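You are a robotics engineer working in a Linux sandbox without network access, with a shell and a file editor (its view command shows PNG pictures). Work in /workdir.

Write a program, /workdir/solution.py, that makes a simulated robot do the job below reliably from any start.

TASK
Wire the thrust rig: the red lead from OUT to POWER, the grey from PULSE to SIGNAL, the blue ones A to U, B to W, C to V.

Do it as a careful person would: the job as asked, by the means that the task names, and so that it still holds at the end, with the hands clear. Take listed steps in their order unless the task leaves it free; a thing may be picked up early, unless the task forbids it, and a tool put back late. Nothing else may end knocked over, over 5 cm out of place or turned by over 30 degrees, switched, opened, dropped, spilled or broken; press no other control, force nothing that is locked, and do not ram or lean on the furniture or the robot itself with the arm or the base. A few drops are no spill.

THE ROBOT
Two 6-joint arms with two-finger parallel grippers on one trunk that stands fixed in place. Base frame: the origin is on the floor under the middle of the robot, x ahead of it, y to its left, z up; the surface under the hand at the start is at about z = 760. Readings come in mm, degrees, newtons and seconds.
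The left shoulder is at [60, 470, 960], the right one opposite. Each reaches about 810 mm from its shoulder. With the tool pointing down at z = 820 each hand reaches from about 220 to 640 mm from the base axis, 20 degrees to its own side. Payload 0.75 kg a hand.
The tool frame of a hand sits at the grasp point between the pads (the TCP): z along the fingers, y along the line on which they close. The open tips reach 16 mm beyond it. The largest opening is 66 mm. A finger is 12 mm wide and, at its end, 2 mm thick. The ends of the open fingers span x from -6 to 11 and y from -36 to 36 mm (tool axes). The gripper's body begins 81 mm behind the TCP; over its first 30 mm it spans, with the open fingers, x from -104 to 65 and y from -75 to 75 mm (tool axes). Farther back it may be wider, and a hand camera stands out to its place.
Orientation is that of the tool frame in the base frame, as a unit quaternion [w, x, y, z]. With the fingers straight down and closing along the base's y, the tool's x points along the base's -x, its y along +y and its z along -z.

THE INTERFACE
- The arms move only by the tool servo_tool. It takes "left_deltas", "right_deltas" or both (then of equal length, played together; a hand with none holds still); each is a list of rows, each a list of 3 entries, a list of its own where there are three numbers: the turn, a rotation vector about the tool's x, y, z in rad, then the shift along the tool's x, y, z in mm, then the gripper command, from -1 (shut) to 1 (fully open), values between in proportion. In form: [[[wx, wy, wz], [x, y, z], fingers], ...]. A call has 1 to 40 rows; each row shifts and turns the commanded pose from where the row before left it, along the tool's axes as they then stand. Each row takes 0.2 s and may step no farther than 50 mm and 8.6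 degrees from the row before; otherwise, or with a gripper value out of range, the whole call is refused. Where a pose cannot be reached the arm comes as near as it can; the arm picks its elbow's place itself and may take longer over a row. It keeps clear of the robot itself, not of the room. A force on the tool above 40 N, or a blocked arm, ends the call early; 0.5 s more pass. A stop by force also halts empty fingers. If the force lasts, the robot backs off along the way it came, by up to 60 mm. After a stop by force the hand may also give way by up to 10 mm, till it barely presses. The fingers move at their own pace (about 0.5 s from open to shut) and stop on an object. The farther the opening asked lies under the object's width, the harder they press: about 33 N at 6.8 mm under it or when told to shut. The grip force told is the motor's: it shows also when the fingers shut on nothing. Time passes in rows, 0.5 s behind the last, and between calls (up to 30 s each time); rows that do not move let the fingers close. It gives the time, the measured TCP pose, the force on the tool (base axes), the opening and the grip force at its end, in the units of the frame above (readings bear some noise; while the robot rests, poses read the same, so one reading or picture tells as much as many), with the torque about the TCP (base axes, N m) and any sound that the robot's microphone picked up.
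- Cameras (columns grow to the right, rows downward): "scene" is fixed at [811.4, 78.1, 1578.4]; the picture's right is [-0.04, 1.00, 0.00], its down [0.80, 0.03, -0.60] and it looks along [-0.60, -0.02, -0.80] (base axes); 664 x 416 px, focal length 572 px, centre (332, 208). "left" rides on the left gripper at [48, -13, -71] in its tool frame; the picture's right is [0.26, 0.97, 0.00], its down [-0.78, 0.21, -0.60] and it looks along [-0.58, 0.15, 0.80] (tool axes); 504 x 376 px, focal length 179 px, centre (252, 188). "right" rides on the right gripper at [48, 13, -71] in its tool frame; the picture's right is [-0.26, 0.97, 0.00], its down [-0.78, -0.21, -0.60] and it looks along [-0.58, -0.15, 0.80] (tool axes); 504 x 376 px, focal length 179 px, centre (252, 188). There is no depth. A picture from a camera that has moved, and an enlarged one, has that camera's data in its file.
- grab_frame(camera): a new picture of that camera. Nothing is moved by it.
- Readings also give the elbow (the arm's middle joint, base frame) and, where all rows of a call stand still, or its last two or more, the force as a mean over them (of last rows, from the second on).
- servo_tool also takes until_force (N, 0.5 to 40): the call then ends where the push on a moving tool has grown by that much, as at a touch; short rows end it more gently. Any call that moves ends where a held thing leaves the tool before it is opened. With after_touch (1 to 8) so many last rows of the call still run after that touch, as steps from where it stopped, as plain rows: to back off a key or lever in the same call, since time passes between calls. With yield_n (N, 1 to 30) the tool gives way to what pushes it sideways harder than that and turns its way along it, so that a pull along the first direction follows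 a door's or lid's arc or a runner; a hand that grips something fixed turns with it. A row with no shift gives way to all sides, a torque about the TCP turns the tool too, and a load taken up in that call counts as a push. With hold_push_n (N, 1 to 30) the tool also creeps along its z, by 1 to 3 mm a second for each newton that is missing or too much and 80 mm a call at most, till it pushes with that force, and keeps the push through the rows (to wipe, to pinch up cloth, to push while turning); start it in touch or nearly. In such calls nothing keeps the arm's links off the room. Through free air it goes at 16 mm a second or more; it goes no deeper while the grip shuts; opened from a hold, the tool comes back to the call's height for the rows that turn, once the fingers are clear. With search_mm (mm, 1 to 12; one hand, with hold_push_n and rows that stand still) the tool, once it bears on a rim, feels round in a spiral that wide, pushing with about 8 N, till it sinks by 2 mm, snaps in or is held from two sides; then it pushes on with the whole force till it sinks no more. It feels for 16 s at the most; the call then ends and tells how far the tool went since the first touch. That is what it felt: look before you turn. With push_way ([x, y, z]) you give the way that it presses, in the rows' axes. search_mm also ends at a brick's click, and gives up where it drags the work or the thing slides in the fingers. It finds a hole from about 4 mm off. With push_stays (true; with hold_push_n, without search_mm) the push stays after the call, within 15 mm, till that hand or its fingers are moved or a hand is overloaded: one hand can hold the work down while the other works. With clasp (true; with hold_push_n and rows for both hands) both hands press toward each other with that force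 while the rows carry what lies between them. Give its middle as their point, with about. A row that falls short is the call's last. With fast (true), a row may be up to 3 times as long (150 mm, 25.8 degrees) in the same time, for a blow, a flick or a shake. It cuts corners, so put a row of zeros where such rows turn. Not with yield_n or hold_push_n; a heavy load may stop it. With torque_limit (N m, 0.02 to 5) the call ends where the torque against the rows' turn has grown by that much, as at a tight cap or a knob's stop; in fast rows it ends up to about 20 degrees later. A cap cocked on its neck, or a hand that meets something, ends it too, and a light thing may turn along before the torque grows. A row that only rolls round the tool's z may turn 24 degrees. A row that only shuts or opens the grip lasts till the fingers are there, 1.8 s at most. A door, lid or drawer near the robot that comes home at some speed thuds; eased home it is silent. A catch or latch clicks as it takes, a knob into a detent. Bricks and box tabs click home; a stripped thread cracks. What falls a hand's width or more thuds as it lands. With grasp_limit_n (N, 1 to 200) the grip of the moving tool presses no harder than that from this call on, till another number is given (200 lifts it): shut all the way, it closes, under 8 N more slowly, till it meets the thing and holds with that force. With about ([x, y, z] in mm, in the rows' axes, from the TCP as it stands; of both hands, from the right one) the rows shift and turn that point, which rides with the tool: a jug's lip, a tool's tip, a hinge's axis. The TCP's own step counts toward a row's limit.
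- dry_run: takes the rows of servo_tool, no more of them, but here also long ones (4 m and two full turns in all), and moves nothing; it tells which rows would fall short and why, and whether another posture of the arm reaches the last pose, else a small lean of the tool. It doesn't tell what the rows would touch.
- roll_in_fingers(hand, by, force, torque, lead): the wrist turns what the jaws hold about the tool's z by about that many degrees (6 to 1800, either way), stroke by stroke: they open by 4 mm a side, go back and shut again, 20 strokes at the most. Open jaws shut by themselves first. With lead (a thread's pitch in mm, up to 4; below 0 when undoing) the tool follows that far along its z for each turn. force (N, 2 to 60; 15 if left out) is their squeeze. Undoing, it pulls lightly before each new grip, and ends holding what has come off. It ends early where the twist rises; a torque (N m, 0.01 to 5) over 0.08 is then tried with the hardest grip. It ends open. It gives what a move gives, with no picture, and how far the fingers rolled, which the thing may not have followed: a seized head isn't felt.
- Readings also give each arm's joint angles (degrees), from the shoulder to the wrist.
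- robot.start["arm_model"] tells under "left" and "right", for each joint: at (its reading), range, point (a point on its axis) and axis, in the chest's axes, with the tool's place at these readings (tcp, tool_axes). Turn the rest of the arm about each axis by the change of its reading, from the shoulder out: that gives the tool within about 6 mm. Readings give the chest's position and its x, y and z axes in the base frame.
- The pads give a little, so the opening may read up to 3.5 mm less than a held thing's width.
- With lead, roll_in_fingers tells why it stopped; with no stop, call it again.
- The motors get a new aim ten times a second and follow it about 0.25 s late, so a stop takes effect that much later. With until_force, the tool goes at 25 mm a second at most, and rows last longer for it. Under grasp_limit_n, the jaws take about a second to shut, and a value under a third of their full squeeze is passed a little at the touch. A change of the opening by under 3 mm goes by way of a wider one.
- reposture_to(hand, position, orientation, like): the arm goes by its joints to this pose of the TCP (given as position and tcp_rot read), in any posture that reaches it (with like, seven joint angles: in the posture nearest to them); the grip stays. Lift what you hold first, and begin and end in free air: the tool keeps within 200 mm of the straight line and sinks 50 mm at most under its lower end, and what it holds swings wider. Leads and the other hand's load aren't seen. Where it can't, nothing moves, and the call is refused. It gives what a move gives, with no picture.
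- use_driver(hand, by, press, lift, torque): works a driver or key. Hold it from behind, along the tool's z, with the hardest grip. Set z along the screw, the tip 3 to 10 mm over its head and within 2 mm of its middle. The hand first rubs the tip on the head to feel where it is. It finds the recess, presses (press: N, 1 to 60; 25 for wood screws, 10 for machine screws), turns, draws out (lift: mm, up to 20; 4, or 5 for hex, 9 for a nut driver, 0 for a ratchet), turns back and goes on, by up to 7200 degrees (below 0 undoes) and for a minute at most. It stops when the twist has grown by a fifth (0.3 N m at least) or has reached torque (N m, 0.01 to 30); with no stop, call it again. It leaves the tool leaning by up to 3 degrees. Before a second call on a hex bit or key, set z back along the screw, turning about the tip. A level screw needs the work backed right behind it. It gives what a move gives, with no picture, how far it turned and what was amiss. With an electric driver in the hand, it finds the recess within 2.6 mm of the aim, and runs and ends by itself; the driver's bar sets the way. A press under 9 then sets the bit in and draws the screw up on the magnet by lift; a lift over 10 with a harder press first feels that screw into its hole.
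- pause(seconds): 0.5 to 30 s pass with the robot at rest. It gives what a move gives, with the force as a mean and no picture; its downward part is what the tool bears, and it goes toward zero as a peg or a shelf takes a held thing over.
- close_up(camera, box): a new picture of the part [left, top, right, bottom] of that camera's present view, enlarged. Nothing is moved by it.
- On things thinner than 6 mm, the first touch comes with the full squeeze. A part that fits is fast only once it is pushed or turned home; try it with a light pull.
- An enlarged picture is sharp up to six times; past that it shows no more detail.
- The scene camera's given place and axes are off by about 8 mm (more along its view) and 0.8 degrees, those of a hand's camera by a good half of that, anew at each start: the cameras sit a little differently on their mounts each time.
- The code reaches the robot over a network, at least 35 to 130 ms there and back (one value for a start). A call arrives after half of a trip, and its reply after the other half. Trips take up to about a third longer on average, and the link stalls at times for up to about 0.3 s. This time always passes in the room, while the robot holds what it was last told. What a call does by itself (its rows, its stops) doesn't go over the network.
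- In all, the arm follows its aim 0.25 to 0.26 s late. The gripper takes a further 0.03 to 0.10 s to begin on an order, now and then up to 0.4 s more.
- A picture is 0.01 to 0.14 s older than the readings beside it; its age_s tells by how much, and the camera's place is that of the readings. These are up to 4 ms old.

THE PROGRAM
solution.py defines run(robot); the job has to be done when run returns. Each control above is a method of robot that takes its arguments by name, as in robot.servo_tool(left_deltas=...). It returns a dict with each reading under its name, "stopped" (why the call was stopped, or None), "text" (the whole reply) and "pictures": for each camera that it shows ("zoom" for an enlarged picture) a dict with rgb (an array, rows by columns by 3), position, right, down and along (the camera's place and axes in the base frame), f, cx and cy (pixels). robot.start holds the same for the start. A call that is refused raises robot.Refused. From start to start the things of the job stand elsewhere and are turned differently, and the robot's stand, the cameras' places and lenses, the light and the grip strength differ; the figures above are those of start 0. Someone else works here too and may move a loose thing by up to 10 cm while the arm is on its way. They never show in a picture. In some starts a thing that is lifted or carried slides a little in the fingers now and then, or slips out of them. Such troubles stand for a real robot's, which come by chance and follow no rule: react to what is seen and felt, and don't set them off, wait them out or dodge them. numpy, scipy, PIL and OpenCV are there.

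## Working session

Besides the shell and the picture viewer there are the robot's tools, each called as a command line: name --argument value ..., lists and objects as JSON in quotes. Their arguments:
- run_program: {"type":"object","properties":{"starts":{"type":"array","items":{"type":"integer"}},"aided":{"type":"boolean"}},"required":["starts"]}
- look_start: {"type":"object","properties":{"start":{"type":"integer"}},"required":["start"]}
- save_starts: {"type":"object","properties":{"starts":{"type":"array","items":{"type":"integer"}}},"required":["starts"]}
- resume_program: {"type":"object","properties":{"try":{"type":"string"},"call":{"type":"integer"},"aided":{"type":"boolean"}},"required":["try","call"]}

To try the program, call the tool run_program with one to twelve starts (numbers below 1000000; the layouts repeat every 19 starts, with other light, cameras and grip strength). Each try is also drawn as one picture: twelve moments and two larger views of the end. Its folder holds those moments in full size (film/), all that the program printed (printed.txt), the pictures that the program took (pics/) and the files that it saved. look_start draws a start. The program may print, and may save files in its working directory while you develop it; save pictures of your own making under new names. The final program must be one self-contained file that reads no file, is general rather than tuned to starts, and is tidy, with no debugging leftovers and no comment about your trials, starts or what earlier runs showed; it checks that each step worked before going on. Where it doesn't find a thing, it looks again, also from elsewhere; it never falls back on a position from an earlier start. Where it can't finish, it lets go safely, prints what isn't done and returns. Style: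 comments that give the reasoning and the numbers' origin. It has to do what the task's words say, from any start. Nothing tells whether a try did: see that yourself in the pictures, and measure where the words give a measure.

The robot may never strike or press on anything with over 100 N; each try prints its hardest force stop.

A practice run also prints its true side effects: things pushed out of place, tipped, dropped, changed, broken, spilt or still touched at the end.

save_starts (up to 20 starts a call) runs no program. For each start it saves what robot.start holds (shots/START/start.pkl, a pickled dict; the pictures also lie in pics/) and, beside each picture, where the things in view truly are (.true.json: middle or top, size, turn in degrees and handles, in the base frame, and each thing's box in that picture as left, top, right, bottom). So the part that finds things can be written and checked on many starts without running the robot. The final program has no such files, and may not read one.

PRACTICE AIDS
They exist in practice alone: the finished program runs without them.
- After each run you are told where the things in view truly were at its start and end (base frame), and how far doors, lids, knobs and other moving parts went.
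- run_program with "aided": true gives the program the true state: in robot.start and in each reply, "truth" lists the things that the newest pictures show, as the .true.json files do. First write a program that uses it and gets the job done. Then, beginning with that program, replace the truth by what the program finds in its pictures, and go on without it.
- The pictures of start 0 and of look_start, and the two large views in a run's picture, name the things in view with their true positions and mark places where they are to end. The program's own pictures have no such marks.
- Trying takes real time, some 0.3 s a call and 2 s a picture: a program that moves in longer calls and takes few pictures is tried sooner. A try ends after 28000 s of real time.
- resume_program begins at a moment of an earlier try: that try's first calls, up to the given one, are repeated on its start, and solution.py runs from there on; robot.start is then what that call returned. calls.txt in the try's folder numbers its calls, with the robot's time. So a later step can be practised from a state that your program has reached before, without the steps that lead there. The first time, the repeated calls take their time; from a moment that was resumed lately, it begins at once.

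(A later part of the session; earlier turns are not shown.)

run_program --starts '[73,74,75,76,77,78,79,80,81,82,83,84]'

```text
start 73: the program ran to its end; ended at 1196 s after 851 calls; force stops 0; side effects: none; picture: runs/024_start73/film.png
truly, at the start (base frame, mm): red rig lead middle [398.0, 153.0, 762.0]; red rig plug middle [400.0, 257.0, 766.0], turned 97.0 degrees; red rig plug middle [439.0, 248.0, 766.0], turned 66.0 degrees; grey rig lead middle [330.0, 133.0, 762.0]; grey rig plug middle [317.0, 239.0, 766.0], turned 83.0 degrees; grey rig plug middle [357.0, 237.0, 766.0], turned 90.0 degrees; blue rig lead middle [377.0, -41.0, 762.0]; blue rig plug middle [349.0, 62.0, 766.0], turned 109.0 degrees; blue rig plug middle [389.0, 62.0, 766.0], turned 92.0 degrees; blue rig lead middle [450.0, -235.0, 762.0]; blue rig plug middle [390.0, -149.0, 766.0], turned 112.0 degrees; blue rig plug middle [426.0, -131.0, 766.0], turned 118.0 degrees; blue rig lead middle [331.0, -109.0, 762.0]; blue rig plug middle [306.0, -7.0, 766.0], turned 77.0 degrees; blue rig plug middle [346.0, -5.0, 766.0], turned 74.0 degrees; transmitter bind button middle [674.0, 157.0, 802.0], slid to -0.0 (shut 0.0, open 2.0)
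truly, at the end (base frame, mm): red rig lead middle [368.0, 206.0, 779.0]; red rig plug middle [461.0, 285.0, 796.0], turned -160.0 degrees; red rig plug middle [461.0, 124.0, 796.0], turned -151.0 degrees; grey rig lead middle [363.0, 139.0, 778.0]; grey rig plug middle [463.0, 195.0, 796.0], turned -10.0 degrees; grey rig plug middle [464.0, 82.0, 796.0], turned -87.0 degrees; blue rig lead middle [368.0, -39.0, 778.0]; blue rig plug middle [462.0, 40.0, 796.0], turned 91.0 degrees; blue rig plug middle [463.0, -111.0, 796.0], turned 169.0 degrees; blue rig lead middle [363.0, -98.0, 779.0]; blue rig plug middle [463.0, -44.0, 796.0], turned 92.0 degrees; blue rig plug middle [462.0, -155.0, 796.0], turned -116.0 degrees; blue rig lead middle [374.0, -100.0, 780.0]; blue rig plug middle [463.0, -2.0, 796.0], turned 91.0 degrees; blue rig plug middle [462.0, -199.0, 796.0], turned -121.0 degrees; motor arm middle [383.0, -504.0, 754.0], turned 2.0 degrees
truly, parts that move: transmitter bind button slides from 0 (shut) to 2 (open) mm: -0 at the start, -0 to -0 on the way, -0 at the end; fourth motor turns from 0 (shut) to 360 (open) degrees: 0 at the start, 0 to 0 on the way, 0 at the end
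All five leads are wired.

start 74: the program ran to its end; ended at 1135 s after 841 calls; force stops 0; side effects: none; picture: runs/024_start74/film.png
truly, at the start (base frame, mm): red rig lead middle [454.0, 233.0, 763.0]; red rig plug middle [456.0, 313.0, 767.0], turned -72.0 degrees; red rig plug middle [494.0, 324.0, 766.0], turned -2.0 degrees; grey rig lead middle [322.0, 227.0, 762.0]; grey rig plug middle [303.0, 331.0, 766.0], turned 74.0 degrees; grey rig plug middle [343.0, 331.0, 766.0], turned 102.0 degrees; blue rig lead middle [379.0, -120.0, 762.0]; blue rig plug middle [398.0, -30.0, 766.0], turned 113.0 degrees; blue rig plug middle [438.0, -31.0, 766.0], turned 71.0 degrees; blue rig lead middle [442.0, -231.0, 762.0]; blue rig plug middle [395.0, -142.0, 766.0], turned 139.0 degrees; blue rig plug middle [430.0, -124.0, 766.0], turned 133.0 degrees; blue rig lead middle [333.0, -290.0, 762.0]; blue rig plug middle [302.0, -189.0, 766.0], turned 79.0 degrees; blue rig plug middle [342.0, -185.0, 766.0], turned 104.0 degrees; fourth propeller nut middle [605.0, 378.0, 869.0], turned -90.0 degrees
truly, at the end (base frame, mm): red rig lead middle [382.0, 159.0, 791.0]; red rig plug middle [461.0, 234.0, 796.0], turned -162.0 degrees; red rig plug middle [462.0, 74.0, 796.0], turned 140.0 degrees; grey rig lead middle [363.0, 90.0, 779.0]; grey rig plug middle [464.0, 145.0, 796.0], turned -158.0 degrees; grey rig plug middle [464.0, 32.0, 796.0], turned -91.0 degrees; blue rig lead middle [370.0, -74.0, 779.0]; blue rig plug middle [463.0, -10.0, 796.0], turned 93.0 degrees; blue rig plug middle [463.0, -161.0, 796.0], turned 110.0 degrees; blue rig lead middle [364.0, -139.0, 781.0]; blue rig plug middle [463.0, -94.0, 796.0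], turned 135.0 degrees; blue rig plug middle [463.0, -205.0, 796.0], turned 137.0 degrees; blue rig lead middle [374.0, -150.0, 781.0]; blue rig plug middle [463.0, -52.0, 796.0], turned 94.0 degrees; blue rig plug middle [463.0, -249.0, 796.0], turned -141.0 degrees; motor arm middle [383.0, -554.0, 754.0], turned 2.0 degrees
truly, parts that move: transmitter bind button slides from 0 (shut) to 2 (open) mm: -0 at the start, -0 to -0 on the way, -0 at the end; fourth motor turns from 0 (shut) to 360 (open) degrees: 0 at the start, 0 to 0 on the way, 0 at the end
All five leads are wired.

start 75: the program ran to its end; ended at 1092 s after 810 calls; force stops 0; side effects: none; picture: runs/024_start75/film.png
truly, at the start (base frame, mm): red rig lead middle [426.0, 240.0, 762.0]; red rig plug middle [406.0, 343.0, 766.0], turned 109.0 degrees; red rig plug middle [446.0, 343.0, 766.0], turned 78.0 degrees; grey rig lead middle [319.0, 184.0, 762.0]; grey rig plug middle [305.0, 290.0, 766.0], turned 72.0 degrees; grey rig plug middle [345.0, 287.0, 766.0], turned 99.0 degrees; blue rig lead middle [430.0, -110.0, 762.0]; blue rig plug middle [379.0, -17.0, 766.0], turned 93.0 degrees; blue rig plug middle [417.0, -5.0, 766.0], turned 120.0 degrees; blue rig lead middle [375.0, -283.0, 762.0]; blue rig plug middle [396.0, -179.0, 766.0], turned 52.0 degrees; blue rig plug middle [433.0, -195.0, 766.0], turned 73.0 degrees; blue rig lead middle [331.0, -218.0, 762.0]; blue rig plug middle [313.0, -114.0, 766.0], turned 73.0 degrees; blue rig plug middle [353.0, -115.0, 766.0], turned 97.0 degrees
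truly, at the end (base frame, mm): red rig lead middle [369.0, 155.0, 780.0]; red rig plug middle [461.0, 235.0, 797.0], turned 169.0 degrees; red rig plug middle [462.0, 74.0, 796.0], turned -148.0 degrees; grey rig lead middle [363.0, 88.0, 779.0]; grey rig plug middle [463.0, 145.0, 796.0], turned 153.0 degrees; grey rig plug middle [464.0, 32.0, 796.0], turned -91.0 degrees; blue rig lead middle [367.0, -85.0, 779.0]; blue rig plug middle [462.0, -10.0, 796.0], turned 91.0 degrees; blue rig plug middle [463.0, -161.0, 796.0], turned 139.0 degrees; blue rig lead middle [363.0, -150.0, 779.0]; blue rig plug middle [462.0, -94.0, 796.0], turned 36.0 degrees; blue rig plug middle [463.0, -205.0, 796.0], turned 119.0 degrees; blue rig lead middle [374.0, -150.0, 780.0]; blue rig plug middle [463.0, -52.0, 796.0], turned 93.0 degrees; blue rig plug middle [462.0, -249.0, 796.0], turned -130.0 degrees; motor arm middle [383.0, -554.0, 754.0], turned 2.0 degrees
truly, parts that move: transmitter bind button slides from 0 (shut) to 2 (open) mm: -0 at the start, -0 to -0 on the way, -0 at the end; fourth motor turns from 0 (shut) to 360 (open) degrees: 0 at the start, 0 to 0 on the way, 0 at the end
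All five leads are wired.

start 76: the program ran to its end; ended at 1104 s after 813 calls; force stops 0; side effects: none; picture: runs/024_start76/film.png
truly, at the start (base frame, mm): red rig lead middle [377.0, 275.0, 762.0]; red rig plug middle [346.0, 374.0, 766.0], turned 116.0 degrees; red rig plug middle [385.0, 379.0, 766.0], turned 84.0 degrees; grey rig lead middle [315.0, 238.0, 762.0]; grey rig plug middle [262.0, 330.0, 766.0], turned 94.0 degrees; grey rig plug middle [300.0, 343.0, 766.0], turned 121.0 degrees; blue rig lead middle [336.0, 7.0, 762.0]; blue rig plug middle [278.0, 95.0, 766.0], turned 97.0 degrees; blue rig plug middle [315.0, 111.0, 766.0], turned 125.0 degrees; blue rig lead middle [395.0, -219.0, 762.0]; blue rig plug middle [356.0, -124.0, 766.0], turned 82.0 degrees; blue rig plug middle [380.0, -114.0, 766.0], turned 126.0 degrees; blue rig lead middle [315.0, -192.0, 762.0]; blue rig plug middle [256.0, -101.0, 766.0], turned 105.0 degrees; blue rig plug middle [295.0, -92.0, 766.0], turned -155.0 degrees; transmitter bind button middle [624.0, 157.0, 802.0], slid to -0.0 (shut 0.0, open 2.0)
truly, at the end (base frame, mm): red rig lead middle [319.0, 204.0, 779.0]; red rig plug middle [412.0, 285.0, 796.0], turned -157.0 degrees; red rig plug middle [412.0, 124.0, 796.0], turned -20.0 degrees; grey rig lead middle [313.0, 139.0, 779.0]; grey rig plug middle [414.0, 195.0, 796.0], turned -131.0 degrees; grey rig plug middle [414.0, 82.0, 796.0], turned -119.0 degrees; blue rig lead middle [317.0, -36.0, 778.0]; blue rig plug middle [413.0, 40.0, 796.0], turned -137.0 degrees; blue rig plug middle [412.0, -111.0, 796.0], turned 89.0 degrees; blue rig lead middle [313.0, -99.0, 780.0]; blue rig plug middle [413.0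, -155.0, 796.0], turned 93.0 degrees; blue rig lead middle [324.0, -99.0, 781.0]; blue rig plug middle [413.0, -2.0, 796.0], turned 92.0 degrees; blue rig plug middle [413.0, -199.0, 796.0], turned 124.0 degrees; motor arm middle [333.0, -504.0, 754.0], turned 2.0 degrees; motor arm middle [337.0, -563.0, 754.0], turned -3.0 degrees
truly, parts that move: transmitter bind button slides from 0 (shut) to 2 (open) mm: -0 at the start, -0 to -0 on the way, -0 at the end; fourth motor turns from 0 (shut) to 360 (open) degrees: 0 at the start, 0 to 0 on the way, 0 at the end
All five leads are wired.

start 77: the program ran to its end; ended at 1079 s after 814 calls; force stops 0; side effects: none; picture: runs/024_start77/film.png
truly, at the start (base frame, mm): red rig lead middle [453.0, 235.0, 762.0]; red rig plug middle [429.0, 325.0, 766.0], turned 127.0 degrees; red rig plug middle [466.0, 340.0, 766.0], turned 64.0 degrees; grey rig lead middle [351.0, 248.0, 762.0]; grey rig plug middle [327.0, 351.0, 766.0], turned 77.0 degrees; grey rig plug middle [367.0, 353.0, 766.0], turned 104.0 degrees; blue rig lead middle [369.0, -82.0, 762.0]; blue rig plug middle [342.0, 20.0, 766.0], turned 78.0 degrees; blue rig plug middle [382.0, 23.0, 766.0], turned 106.0 degrees; blue rig lead middle [436.0, -269.0, 762.0]; blue rig plug middle [398.0, -171.0, 766.0], turned 84.0 degrees; blue rig plug middle [438.0, -164.0, 766.0], turned 112.0 degrees; blue rig lead middle [310.0, -231.0, 762.0]; blue rig plug middle [297.0, -127.0, 766.0], turned 71.0 degrees; blue rig plug middle [337.0, -129.0, 766.0], turned 99.0 degrees; sponge middle [625.0, -25.0, 769.0]
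truly, at the end (base frame, mm): red rig lead middle [372.0, 166.0, 779.0]; red rig plug middle [461.0, 235.0, 796.0], turned -149.0 degrees; red rig plug middle [462.0, 74.0, 796.0], turned -100.0 degrees; grey rig lead middle [363.0, 88.0, 779.0]; grey rig plug middle [464.0, 145.0, 796.0], turned -122.0 degrees; grey rig plug middle [464.0, 32.0, 796.0], turned -91.0 degrees; blue rig lead middle [367.0, -85.0, 778.0]; blue rig plug middle [463.0, -10.0, 796.0], turned 91.0 degrees; blue rig plug middle [463.0, -161.0, 796.0], turned 85.0 degrees; blue rig lead middle [363.0, -150.0, 780.0]; blue rig plug middle [463.0, -94.0, 796.0], turned -153.0 degrees; blue rig plug middle [463.0, -205.0, 796.0], turned 157.0 degrees; blue rig lead middle [374.0, -150.0, 781.0]; blue rig plug middle [462.0, -52.0, 796.0], turned 95.0 degrees; blue rig plug middle [463.0, -249.0, 796.0], turned -159.0 degrees; motor arm middle [383.0, -554.0, 754.0], turned 2.0 degrees
truly, parts that move: fourth motor turns from 0 (shut) to 360 (open) degrees: 0 at the start, 0 to 0 on the way, 0 at the end; transmitter bind button slides from 0 (shut) to 2 (open) mm: -0 at the start, -0 to -0 on the way, -0 at the end
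All five leads are wired.

start 78: the program ran to its end; ended at 1092 s after 810 calls; force stops 0; side effects: none; picture: runs/024_start78/film.png
truly, at the start (base frame, mm): red rig lead middle [440.0, 233.0, 762.0]; red rig plug middle [449.0, 323.0, 766.0], turned 109.0 degrees; red rig plug middle [489.0, 325.0, 766.0], turned 23.0 degrees; grey rig lead middle [291.0, 156.0, 762.0]; grey rig plug middle [308.0, 262.0, 766.0], turned 34.0 degrees; grey rig plug middle [345.0, 248.0, 766.0], turned 63.0 degrees; blue rig lead middle [340.0, -89.0, 762.0]; blue rig plug middle [319.0, 15.0, 766.0], turned 76.0 degrees; blue rig plug middle [359.0, 15.0, 766.0], turned 103.0 degrees; blue rig lead middle [419.0, -248.0, 762.0]; blue rig plug middle [402.0, -144.0, 766.0], turned 73.0 degrees; blue rig plug middle [442.0, -145.0, 766.0], turned 101.0 degrees; blue rig lead middle [319.0, -154.0, 763.0]; blue rig plug middle [306.0, -49.0, 766.0], turned 16.0 degrees; blue rig plug middle [346.0, -52.0, 766.0], turned -70.0 degrees; transmitter bind button middle [674.0, 107.0, 802.0], slid to -0.0 (shut 0.0, open 2.0)
truly, at the end (base frame, mm): red rig lead middle [376.0, 168.0, 779.0]; red rig plug middle [462.0, 235.0, 796.0], turned -93.0 degrees; red rig plug middle [461.0, 74.0, 796.0], turned -103.0 degrees; grey rig lead middle [363.0, 89.0, 778.0]; grey rig plug middle [464.0, 145.0, 796.0], turned -103.0 degrees; grey rig plug middle [463.0, 32.0, 796.0], turned -87.0 degrees; blue rig lead middle [368.0, -84.0, 779.0]; blue rig plug middle [463.0, -10.0, 796.0], turned 92.0 degrees; blue rig plug middle [463.0, -161.0, 796.0], turned 119.0 degrees; blue rig lead middle [363.0, -150.0, 779.0]; blue rig plug middle [463.0,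 -94.0, 796.0], turned 123.0 degrees; blue rig plug middle [463.0, -205.0, 796.0], turned 140.0 degrees; blue rig lead middle [374.0, -149.0, 780.0]; blue rig plug middle [463.0, -52.0, 796.0], turned 88.0 degrees; blue rig plug middle [462.0, -249.0, 796.0], turned 160.0 degrees; motor arm middle [383.0, -554.0, 754.0], turned 2.0 degrees
truly, parts that move: transmitter bind button slides from 0 (shut) to 2 (open) mm: -0 at the start, -0 to -0 on the way, -0 at the end; fourth motor turns from 0 (shut) to 360 (open) degrees: 0 at the start, 0 to 0 on the way, 0 at the end
All five leads are wired.

start 79: the program ran to its end; ended at 1077 s after 805 calls; force stops 0; side effects: none; picture: runs/024_start79/film.png
truly, at the start (base frame, mm): red rig lead middle [429.0, 234.0, 762.0]; red rig plug middle [451.0, 331.0, 766.0], turned 77.0 degrees; red rig plug middle [490.0, 320.0, 766.0], turned -5.0 degrees; grey rig lead middle [326.0, 179.0, 762.0]; grey rig plug middle [302.0, 283.0, 766.0], turned 77.0 degrees; grey rig plug middle [342.0, 285.0, 766.0], turned 104.0 degrees; blue rig lead middle [407.0, -106.0, 762.0]; blue rig plug middle [384.0, -12.0, 766.0], turned 74.0 degrees; blue rig plug middle [424.0, -9.0, 766.0], turned 33.0 degrees; blue rig lead middle [441.0, -265.0, 762.0]; blue rig plug middle [397.0, -169.0, 766.0], turned 70.0 degrees; blue rig plug middle [435.0, -160.0, 766.0], turned 144.0 degrees; blue rig lead middle [352.0, -188.0, 762.0]; blue rig plug middle [311.0, -90.0, 766.0], turned 84.0 degrees; blue rig plug middle [351.0, -82.0, 766.0], turned -15.0 degrees; fourth propeller nut middle [605.0, 378.0, 869.0], turned -90.0 degrees
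truly, at the end (base frame, mm): red rig lead middle [370.0, 163.0, 779.0]; red rig plug middle [461.0, 235.0, 796.0], turned -150.0 degrees; red rig plug middle [461.0, 74.0, 796.0], turned 173.0 degrees; grey rig lead middle [363.0, 89.0, 779.0]; grey rig plug middle [464.0, 145.0, 796.0], turned 123.0 degrees; grey rig plug middle [464.0, 32.0, 796.0], turned -91.0 degrees; blue rig lead middle [372.0, -81.0, 779.0]; blue rig plug middle [463.0, -10.0, 796.0], turned 91.0 degrees; blue rig plug middle [462.0, -161.0, 796.0], turned 134.0 degrees; blue rig lead middle [363.0, -151.0, 779.0]; blue rig plug middle [462.0, -94.0, 796.0], turned 123.0 degrees; blue rig plug middle [462.0, -205.0, 796.0], turned 173.0 degrees; blue rig lead middle [375.0, -150.0, 779.0]; blue rig plug middle [463.0, -52.0, 796.0], turned 95.0 degrees; blue rig plug middle [463.0, -249.0, 796.0], turned 128.0 degrees; motor arm middle [383.0, -554.0, 754.0], turned 2.0 degrees
truly, parts that move: transmitter bind button slides from 0 (shut) to 2 (open) mm: -0 at the start, -0 to -0 on the way, -0 at the end; fourth motor turns from 0 (shut) to 360 (open) degrees: 0 at the start, 0 to 0 on the way, 0 at the end
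All five leads are wired.

start 80: the program ran to its end; ended at 1239 s after 964 calls; force stops 0; side effects: none; picture: runs/024_start80/film.png
truly, at the start (base frame, mm): red rig lead middle [419.0, 159.0, 764.0]; red rig plug middle [433.0, 265.0, 766.0], turned 91.0 degrees; red rig plug middle [466.0, 243.0, 766.0], turned 38.0 degrees; grey rig lead middle [377.0, 72.0, 762.0]; grey rig plug middle [357.0, 177.0, 766.0], turned 73.0 degrees; grey rig plug middle [397.0, 177.0, 766.0], turned 89.0 degrees; blue rig lead middle [430.0, -101.0, 762.0]; blue rig plug middle [426.0, 6.0, 766.0], turned 67.0 degrees; blue rig plug middle [462.0, -12.0, 766.0], turned 40.0 degrees; blue rig lead middle [436.0, -217.0, 762.0]; blue rig plug middle [367.0, -136.0, 766.0], turned 142.0 degrees; blue rig plug middle [406.0, -131.0, 766.0], turned 58.0 degrees; blue rig lead middle [418.0, -340.0, 762.0]; blue rig plug middle [383.0, -240.0, 766.0], turned 82.0 degrees; blue rig plug middle [422.0, -234.0, 766.0], turned 92.0 degrees
truly, at the end (base frame, mm): red rig lead middle [421.0, 96.0, 780.0]; red rig plug middle [512.0, 185.0, 796.0], turned -83.0 degrees; red rig plug middle [511.0, 25.0, 796.0], turned -95.0 degrees; grey rig lead middle [413.0, 38.0, 781.0]; grey rig plug middle [514.0, 95.0, 796.0], turned -92.0 degrees; grey rig plug middle [513.0, -18.0, 796.0], turned -90.0 degrees; blue rig lead middle [419.0, -146.0, 778.0]; blue rig plug middle [512.0, -60.0, 796.0], turned 91.0 degrees; blue rig plug middle [513.0, -211.0, 796.0], turned 113.0 degrees; blue rig lead middle [418.0, -216.0, 779.0]; blue rig plug middle [513.0, -144.0, 796.0], turned 85.0 degrees; blue rig plug middle [513.0, -255.0, 796.0], turned 139.0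 degrees; blue rig lead middle [424.0, -200.0, 780.0]; blue rig plug middle [513.0, -102.0, 796.0], turned 89.0 degrees; blue rig plug middle [513.0, -299.0, 796.0], turned 115.0 degrees; motor arm middle [433.0, -604.0, 754.0], turned 2.0 degrees
truly, parts that move: fourth motor turns from 0 (shut) to 360 (open) degrees: 0 at the start, 0 to 0 on the way, 0 at the end; transmitter bind button slides from 0 (shut) to 2 (open) mm: -0 at the start, -0 to -0 on the way, -0 at the end
All five leads are wired.

start 81: the program ran to its end; ended at 1343 s after 1017 calls; force stops 0; side effects: none; picture: runs/024_start81/film.png
truly, at the start (base frame, mm): red rig lead middle [442.0, 310.0, 762.0]; red rig plug middle [469.0, 411.0, 766.0], turned 84.0 degrees; red rig plug middle [505.0, 394.0, 766.0], turned 52.0 degrees; grey rig lead middle [359.0, 113.0, 762.0]; grey rig plug middle [353.0, 219.0, 766.0], turned 67.0 degrees; grey rig plug middle [393.0, 214.0, 766.0], turned 95.0 degrees; blue rig lead middle [467.0, -35.0, 767.0]; blue rig plug middle [441.0, 26.0, 766.0], turned 58.0 degrees; blue rig plug middle [472.0, 50.0, 766.0], turned -145.0 degrees; blue rig lead middle [463.0, -182.0, 762.0]; blue rig plug middle [448.0, -78.0, 766.0], turned 49.0 degrees; blue rig plug middle [488.0, -80.0, 766.0], turned 111.0 degrees; blue rig lead middle [360.0, -154.0, 762.0]; blue rig plug middle [351.0, -48.0, 766.0], turned 67.0 degrees; blue rig plug middle [391.0, -53.0, 766.0], turned 98.0 degrees; fourth propeller nut middle [655.0, 428.0, 869.0], turned -90.0 degrees
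truly, at the end (base frame, mm): red rig lead middle [418.0, 206.0, 779.0]; red rig plug middle [511.0, 285.0, 796.0], turned -167.0 degrees; red rig plug middle [511.0, 124.0, 796.0], turned -163.0 degrees; grey rig lead middle [413.0, 139.0, 778.0]; grey rig plug middle [514.0, 195.0, 796.0], turned -121.0 degrees; grey rig plug middle [514.0, 82.0, 796.0], turned -90.0 degrees; blue rig lead middle [431.0, -19.0, 797.0]; blue rig plug middle [513.0, 40.0, 796.0], turned 90.0 degrees; blue rig plug middle [513.0, -111.0, 796.0], turned 94.0 degrees; blue rig lead middle [413.0, -100.0, 781.0]; blue rig plug middle [513.0, -44.0, 796.0], turned 92.0 degrees; blue rig plug middle [513.0, -155.0, 796.0], turned -161.0 degrees; blue rig lead middle [424.0, -100.0, 781.0]; blue rig plug middle [512.0, -2.0, 796.0], turned 91.0 degrees; blue rig plug middle [513.0, -199.0, 796.0], turned 156.0 degrees; motor arm middle [433.0, -504.0, 754.0], turned 2.0 degrees
truly, parts that move: transmitter bind button slides from 0 (shut) to 2 (open) mm: -0 at the start, -0 to -0 on the way, -0 at the end; fourth motor turns from 0 (shut) to 360 (open) degrees: 0 at the start, 0 to 0 on the way, 0 at the end
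The plug in A is not fully home.

start 82: the program ran to its end; ended at 1079 s after 771 calls; force stops 0; side effects: none; picture: runs/024_start82/film.png
truly, at the start (base frame, mm): red rig lead middle [417.0, 242.0, 762.0]; red rig plug middle [388.0, 343.0, 766.0], turned 115.0 degrees; red rig plug middle [428.0, 346.0, 766.0], turned 83.0 degrees; grey rig lead middle [295.0, 160.0, 762.0]; grey rig plug middle [331.0, 261.0, 766.0], turned 30.0 degrees; grey rig plug middle [366.0, 240.0, 766.0], turned 38.0 degrees; blue rig lead middle [394.0, -76.0, 772.0]; blue rig plug middle [358.0, 1.0, 766.0], turned 91.0 degrees; blue rig plug middle [397.0, -7.0, 766.0], turned 135.0 degrees; blue rig lead middle [407.0, -210.0, 762.0]; blue rig plug middle [385.0, -107.0, 766.0], turned 71.0 degrees; blue rig plug middle [425.0, -106.0, 766.0], turned 95.0 degrees; blue rig lead middle [305.0, -156.0, 762.0]; blue rig plug middle [313.0, -50.0, 766.0], turned 57.0 degrees; blue rig plug middle [351.0, -61.0, 766.0], turned 67.0 degrees; fourth motor middle [605.0, 428.0, 834.0], turned to 0.0 degrees (shut 0.0, open 360.0)
truly, at the end (base frame, mm): red rig lead middle [369.0, 205.0, 779.0]; red rig plug middle [462.0, 285.0, 796.0], turned -139.0 degrees; red rig plug middle [462.0, 124.0, 796.0], turned 164.0 degrees; grey rig lead middle [363.0, 140.0, 779.0]; grey rig plug middle [464.0, 195.0, 796.0], turned -166.0 degrees; grey rig plug middle [463.0, 82.0, 796.0], turned 98.0 degrees; blue rig lead middle [380.0, -45.0, 782.0]; blue rig plug middle [462.0, 40.0, 796.0], turned 91.0 degrees; blue rig plug middle [462.0, -111.0, 796.0], turned 34.0 degrees; blue rig lead middle [363.0, -99.0, 779.0]; blue rig plug middle [463.0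, -44.0, 796.0], turned 92.0 degrees; blue rig plug middle [462.0, -155.0, 796.0], turned 24.0 degrees; blue rig lead middle [375.0, -99.0, 778.0]; blue rig plug middle [463.0, -2.0, 796.0], turned 87.0 degrees; blue rig plug middle [463.0, -199.0, 796.0], turned 114.0 degrees; motor arm middle [383.0, -504.0, 754.0], turned 2.0 degrees
truly, parts that move: fourth motor turns from 0 (shut) to 360 (open) degrees: 0 at the start, 0 to 0 on the way, 0 at the end; transmitter bind button slides from 0 (shut) to 2 (open) mm: -0 at the start, -0 to -0 on the way, -0 at the end
All five leads are wired.

start 83: the program ran to its end; ended at 1077 s after 807 calls; force stops 0; side effects: none; picture: runs/024_start83/film.png
truly, at the start (base frame, mm): red rig lead middle [440.0, 114.0, 762.0]; red rig plug middle [389.0, 199.0, 766.0], turned 133.0 degrees; red rig plug middle [423.0, 220.0, 766.0], turned 113.0 degrees; grey rig lead middle [273.0, 118.0, 762.0]; grey rig plug middle [309.0, 219.0, 766.0], turned -56.0 degrees; grey rig plug middle [343.0, 198.0, 766.0], turned -20.0 degrees; blue rig lead middle [363.0, -65.0, 763.0]; blue rig plug middle [357.0, 39.0, 766.0], turned 112.0 degrees; blue rig plug middle [389.0, 15.0, 766.0], turned 20.0 degrees; blue rig lead middle [360.0, -152.0, 763.0]; blue rig plug middle [306.0, -59.0, 766.0], turned 106.0 degrees; blue rig plug middle [345.0, -55.0, 766.0], turned 92.0 degrees; blue rig lead middle [310.0, -284.0, 762.0]; blue rig plug middle [307.0, -178.0, 766.0], turned 64.0 degrees; blue rig plug middle [346.0, -184.0, 766.0], turned 69.0 degrees; transmitter bind button middle [674.0, 107.0, 802.0], slid to -0.0 (shut 0.0, open 2.0)
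truly, at the end (base frame, mm): red rig lead middle [369.0, 161.0, 779.0]; red rig plug middle [461.0, 235.0, 796.0], turned 171.0 degrees; red rig plug middle [461.0, 74.0, 796.0], turned 179.0 degrees; grey rig lead middle [363.0, 90.0, 779.0]; grey rig plug middle [464.0, 145.0, 796.0], turned -142.0 degrees; grey rig plug middle [463.0, 32.0, 796.0], turned -91.0 degrees; blue rig lead middle [373.0, -99.0, 778.0]; blue rig plug middle [463.0, -10.0, 796.0], turned 92.0 degrees; blue rig plug middle [463.0, -161.0, 796.0], turned 126.0 degrees; blue rig lead middle [365.0, -160.0, 780.0]; blue rig plug middle [462.0, -94.0, 796.0], turned 134.0 degrees; blue rig plug middle [462.0, -205.0, 796.0], turned 120.0 degrees; blue rig lead middle [374.0, -150.0, 780.0]; blue rig plug middle [463.0, -52.0, 796.0], turned 95.0 degrees; blue rig plug middle [462.0, -249.0, 796.0], turned 148.0 degrees; motor arm middle [383.0, -554.0, 754.0], turned 2.0 degrees
truly, parts that move: transmitter bind button slides from 0 (shut) to 2 (open) mm: -0 at the start, -0 to -0 on the way, -0 at the end; fourth motor turns from 0 (shut) to 360 (open) degrees: 0 at the start, 0 to 0 on the way, 0 at the end
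All five leads are wired.

start 84: the program ran to its end; ended at 1137 s after 812 calls; force stops 0; side effects: none; picture: runs/024_start84/film.png
truly, at the start (base frame, mm): red rig lead middle [443.0, 115.0, 762.0]; red rig plug middle [393.0, 199.0, 766.0], turned 141.0 degrees; red rig plug middle [427.0, 221.0, 766.0], turned 115.0 degrees; grey rig lead middle [343.0, 194.0, 762.0]; grey rig plug middle [324.0, 298.0, 766.0], turned 74.0 degrees; grey rig plug middle [364.0, 298.0, 766.0], turned 101.0 degrees; blue rig lead middle [412.0, -117.0, 768.0]; blue rig plug middle [391.0, -49.0, 766.0], turned 28.0 degrees; blue rig plug middle [429.0, -37.0, 766.0], turned -46.0 degrees; blue rig lead middle [398.0, -252.0, 762.0]; blue rig plug middle [400.0, -146.0, 766.0], turned 89.0 degrees; blue rig plug middle [439.0, -155.0, 766.0], turned 72.0 degrees; blue rig lead middle [389.0, -320.0, 763.0]; blue rig plug middle [284.0, -279.0, 766.0], turned 165.0 degrees; blue rig plug middle [368.0, -206.0, 767.0], turned -66.0 degrees; sponge middle [625.0, -25.0, 769.0]
truly, at the end (base frame, mm): red rig lead middle [369.0, 162.0, 779.0]; red rig plug middle [461.0, 235.0, 796.0], turned -133.0 degrees; red rig plug middle [461.0, 74.0, 796.0], turned -162.0 degrees; grey rig lead middle [363.0, 89.0, 779.0]; grey rig plug middle [464.0, 145.0, 796.0], turned -162.0 degrees; grey rig plug middle [464.0, 32.0, 796.0], turned -90.0 degrees; blue rig lead middle [380.0, -81.0, 790.0]; blue rig plug middle [463.0, -10.0, 796.0], turned 92.0 degrees; blue rig plug middle [463.0, -161.0, 796.0], turned 90.0 degrees; blue rig lead middle [363.0, -150.0, 779.0]; blue rig plug middle [463.0, -94.0, 796.0], turned -156.0 degrees; blue rig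 plug middle [462.0, -205.0, 796.0], turned 132.0 degrees; blue rig lead middle [375.0, -150.0, 779.0]; blue rig plug middle [463.0, -52.0, 796.0], turned 93.0 degrees; blue rig plug middle [463.0, -249.0, 796.0], turned -131.0 degrees; motor arm middle [383.0, -554.0, 754.0], turned 2.0 degrees
truly, parts that move: transmitter bind button slides from 0 (shut) to 2 (open) mm: -0 at the start, -0 to -0 on the way, -0 at the end; fourth motor turns from 0 (shut) to 360 (open) degrees: 0 at the start, 0 to 0 on the way, 0 at the end
All five leads are wired.
```

```bash
cd /workdir; python3 lg.py '024*'; python3 jam.py '024*'; grep -c REGRIP runs/024*/log.txt | tr '\n' ' '; python3 ins.py '024*' | cut -c1-240
```

```text
024_start73 82:tow-B 118:tow-C 154:tow-A 190:lay-PULSE 227:POWER(-31,203)c2+ 278:OUT(-73,213) {302 REGRIP OUT}+ 335:SIGNAL(-158,342)+ 385:PULSE(-94,253)c2 {408 REGRIP PULSE} {415 REGRIP PULSE} {439 REGRIP PULSE}+try1 472:A(-146,-51)+ 523:U(-50,-62)+ {572 PUSH U -3.21 right 0} 611:B(-175,-281)+ 663:W(-81,-238)+ 713:tow-C 749:C(-95,-317)+ 799:V(-77,-293)+ END 1196s real 2238 

024_start74 82:lay-PULSE 119:tow-B 155:tow-OUT 191:tow-C 227:OUT(-109,157)+ 277:POWER(-63,176)+ 326:SIGNAL(-164,344)+ 378:HARD-PULSE(-86,260)6/3/4 416:HARD-PULSE(-90,201)6/7/3 451:PULSE(-43,186)+ 502:U(-31,-26)c2+ 552:A(-75,-29)+ 602:B(-165,-280)+ 653:W(-79,-230)+ 704:tow-C 740:C(-94,-322)+ 790:V(-87,-278)+ END 1135s real 2257 

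024_start75 82:lay-PULSE 119:tow-C 155:tow-B 191:tow-Ac1 227:tow-OUT 263:OUT(-101,187)+ 313:POWER(-39,183)+ 363:SIGNAL(-155,338)+ 414:PULSE(-89,258)c2+ 463:A(-116,-52)+ 516:U(-57,-78)+ 568:B(-172,-277)+ 620:W(-80,-238)+ 671:tow-C 707:C(-101,-308)+ 758:V(-80,-277)+ END 1092s real 2229 

024_start76 82:tow-B 118:tow-A 154:lay-PULSE 191:tow-OUT 227:tow-C 263:OUT(-95,191)+ 313:POWER(-36,183)+ 362:SIGNAL(-161,341)+try1 425:PULSE(-90,255)c2+ 475:U(-74,-51)+ 525:A(-132,-32)+ 575:B(-152,-269)+ 625:W(-78,-234)+ 676:tow-C 712:C(-94,-315)+ 762:V(-73,-287)+ END 1104s real 2153 

024_start77 82:tow-C 118:tow-B 154:tow-A 190:lay-PULSE 227:tow-OUT 263:OUT(-103,180)+ 315:POWER(-53,175)+ 366:SIGNAL(-154,337)+ 417:PULSE(-85,258)c4+ 468:A(-143,-48)+ 521:U(-50,-57)+ 572:B(-176,-283)+ 623:W(-78,-231)+ 675:tow-C 711:C(-97,-314)+ 763:V(-76,-286)+ END 1079s real 2065 

024_start78 82:lay-PULSE 119:tow-B 155:tow-OUT 191:tow-C 227:OUT(-94,175)+ 277:POWER(-53,175)+ 327:SIGNAL(-159,342)+ 378:PULSE(-85,264)c2+ 430:A(-142,-122)+ 482:U(-65,-87)+ {533 PUSH A -2.65 right 21} 572:B(-179,-278)+ 623:W(-89,-209)+ 673:tow-C 709:C(-98,-313)+ 759:V(-73,-293)+ END 1092s real 2121 

024_start79 82:lay-PULSE 119:tow-B 155:tow-C 191:tow-A 227:tow-OUT 263:OUT(-103,182)+ 314:POWER(-46,175)+ 364:SIGNAL(-155,336)+ 415:PULSE(-87,256)c4+ 464:A(-127,-75)+ 515:U(-71,-82)+ 565:B(-160,-272)+ 615:W(-76,-230)+ 666:tow-C 702:C(-94,-317)+ 752:V(-74,-287)+ END 1077s real 2182 

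024_start80 82:tow-B 118:tow-C 154:tow-A 190:lay-PULSE 227:tow-OUT 263:OUT(-113,183)+ 313:POWER(-36,189)+ 363:SIGNAL(-162,338)c1 {399 REGRIP SIGNAL}+try1 433:PULSE(-96,250) {456 REGRIP PULSE}+ 489:A(-140,-44)+ 540:U(-54,-80)c1+ 590:B(-157,-273)+ 640:W(-88,-245)+ 690:tow-C <699 the fingers closed to 0.0 mm, which is not o> 724:tow-Cc2 <733 the fingers closed to 0.0 mm, which is not o> 758:tow-C <767 the fingers closed to 0.0 mm, which is not o> 792:tow-Cc2 <801 the fingers closed to 0.0 mm, which is not o> 826:tow-Cc1 862:C(-99,-312)+ 913:V(-75,-290)+ END 1240s real 2391 

024_start81 82:tow-B 118:tow-C 154:tow-A 190:tow-OUT 226:lay-PULSE 263:OUT(-115,187)+ 313:POWER(-45,188)+ 362:SIGNAL(-158,340)+ 413:PULSE(-89,262)c1 {437 REGRIP PULSE}+ 470:A(-150,-111)c1 <477 the right arm does not reach [422.  33. 832.> 505:HARD-A(-148,-110)4/3/3 505:A(-148,-110)c3 {530 REGRIP A} {537 REGRIP A} <543 the plug has slipped from the fingers> {571 PUSH A -2.53 left -28} {610 PUSH A -0.44 left -28} {621 REGRIP A} {656 PUSH A -0.40 left -28} {667 REGRIP A} {674 REGRIP A} 709:U(-80,-77)+ 761:B(-171,-281)c2+ 811:W(-79,-236) {836 REGRIP W}+ 869:tow-C 905:C(-103,-310) {930 REGRIP C}+ 963:V(-78,-296)+ END 1343s real 2529 

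024_start82 82:tow-B 118:lay-PULSE 155:tow-OUT 191:tow-Cc3 227:OUT(-98,186)+ 278:POWER(-37,185)+ 329:SIGNAL(-164,334)+ 380:PULSE(-94,251)c2+ 430:A(-146,-193)+ 481:U(-80,-102)+ 531:B(-179,-281)+ 583:W(-90,-237)+ 634:tow-C 670:C(-88,-325)+ 721:V(-76,-285)+ END 1078s real 2048 

024_start83 82:lay-PULSE 119:tow-B 155:tow-C 191:tow-A 227:tow-OUT 263:OUT(-100,167)+ 314:POWER(-51,167)+ 364:SIGNAL(-166,345)+ 416:PULSE(-98,261)c1+ 467:A(-143,-52)+ 518:U(-45,-70)+ 570:B(-172,-283)+ 621:W(-82,-233)+ 671:tow-C 707:C(-98,-307)+ 756:V(-74,-289)+ END 1077s real 2225 

024_start84 82:lay-PULSE 119:tow-OUT 155:tow-B 191:tow-C <200 the fingers closed to 0.0 mm, which is not o> 225:tow-Cc1 261:OUT(-96,170)+ 313:POWER(-53,168)+ 364:SIGNAL(-161,339)+ 414:PULSE(-85,262)c3+ 465:U(-39,-32)c3+ 516:A(-83,-47) {540 REGRIP A}+ 573:B(-185,-285)+ 623:W(-84,-234)+ 674:tow-C 710:C(-101,-310)+ 760:V(-74,-291)+ END 1137s real 2340 

        OUT     POWER   PULSE   SIGNAL  A       U       B       W       C       V      
024/73  4       2       9X      1       3       1       2       2       2       3      
024/74  1       1       2       2       2       2       3       2       2       2      
024/75  2       2       1       2       3       2       2       3       1       3      
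024/76  2       1       2       2       1       1       2       2       2       2      
024/77  3       2       2       2       3       2       1       3       2       2      
024/78  2       1       3       1       2       2       2       2       2       2      
024/79  2       1       1       2       1       2       2       3       2       3      
024/80  2       2       4       5       3       2       2       2       2       2      
024/81  2       1       4       3       6S      2       2       4       4       3      
024/82  2       2       2       3       3       1       2       2       2       1      
024/83  2       2       2       3       2       2       2       2       1       1      
024/84  3       2       3       1       4       2       2       3       2       2      
runs/024_start73/log.txt:4 runs/024_start74/log.txt:0 runs/024_start75/log.txt:0 runs/024_start76/log.txt:0 runs/024_start77/log.txt:0 runs/024_start78/log.txt:0 runs/024_start79/log.txt:0 runs/024_start80/log.txt:2 runs/024_start81/log.txt:8 runs/024_start82/log.txt:0 runs/024_start83/log.txt:0 runs/024_start84/log.txt:1 73 403 PULSE MISS held [-2.2 -0.1 7.6] pin [0.3 -0.2] aim [0.0 0.0] pre [-0.7 0.2 1.3] stub [-0.5 1.6] | 3.5 4.8 8.4 10.0 11.6 11.8 11.7 11.9 12.0 11.9 12.1 11.8 | [-1.4 1.8] ang [-0.2 -1.0 -0.6]
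73 433 PULSE OK held [-0.2 -0.6 -0.3] pin [0.5 -0.2] aim [0.0 0.0] pre [-1.4 0.8 0.2] stub [-0.1 -0.2] | 0.1 2.8 6.0 8.3 10.3 10.7 10.8 10.5 | [-0.9 -1.2] ang [0.3 -1.0 -1.0]
76 380 SIGNAL MISS held [0.7 -0.1 0.1] pin [-0.1 -0.4] aim [0.0 0.0] pre [-1.2 -1.0 0.1] stub [-1.0 -0.0] | 1.2 1.6 | [-1.1 0.0] ang [0.5 -2.4 -0.0]
76 392 SIGNAL OK held [0.5 0.2 1.0] pin [0.5 -1.0] aim [0.2 0.0] pre [-1.1 0.9 0.3] stub [0.5 -2.2] | 1.1 4.8 5.3 8.4 10.6 14.8 | [0.5 1.5] ang [0.1 -2.6 0.2]
80 381 SIGNAL MISS held [0.1 -0.9 3.6] pin None aim [0.0 0.0] pre [-2.0 0.9 -1.0] stub [-0.2 -0.3] | 2.4 1.0 | [-0.6 -6.6] ang [1.3 0.0 -0.5]
80 394 SIGNAL OK held [0.3 -0.1 -0.2] pin None aim [-0.2 0.6] pre [-0.9 0.1 -0.0] stub [-0.2 0.4] | 3.2 5.5 9.0 10.2 10.6 11.3 14.9 16.8 | [0.6 4.7] ang [2.2 -3.2 -1.9]
```

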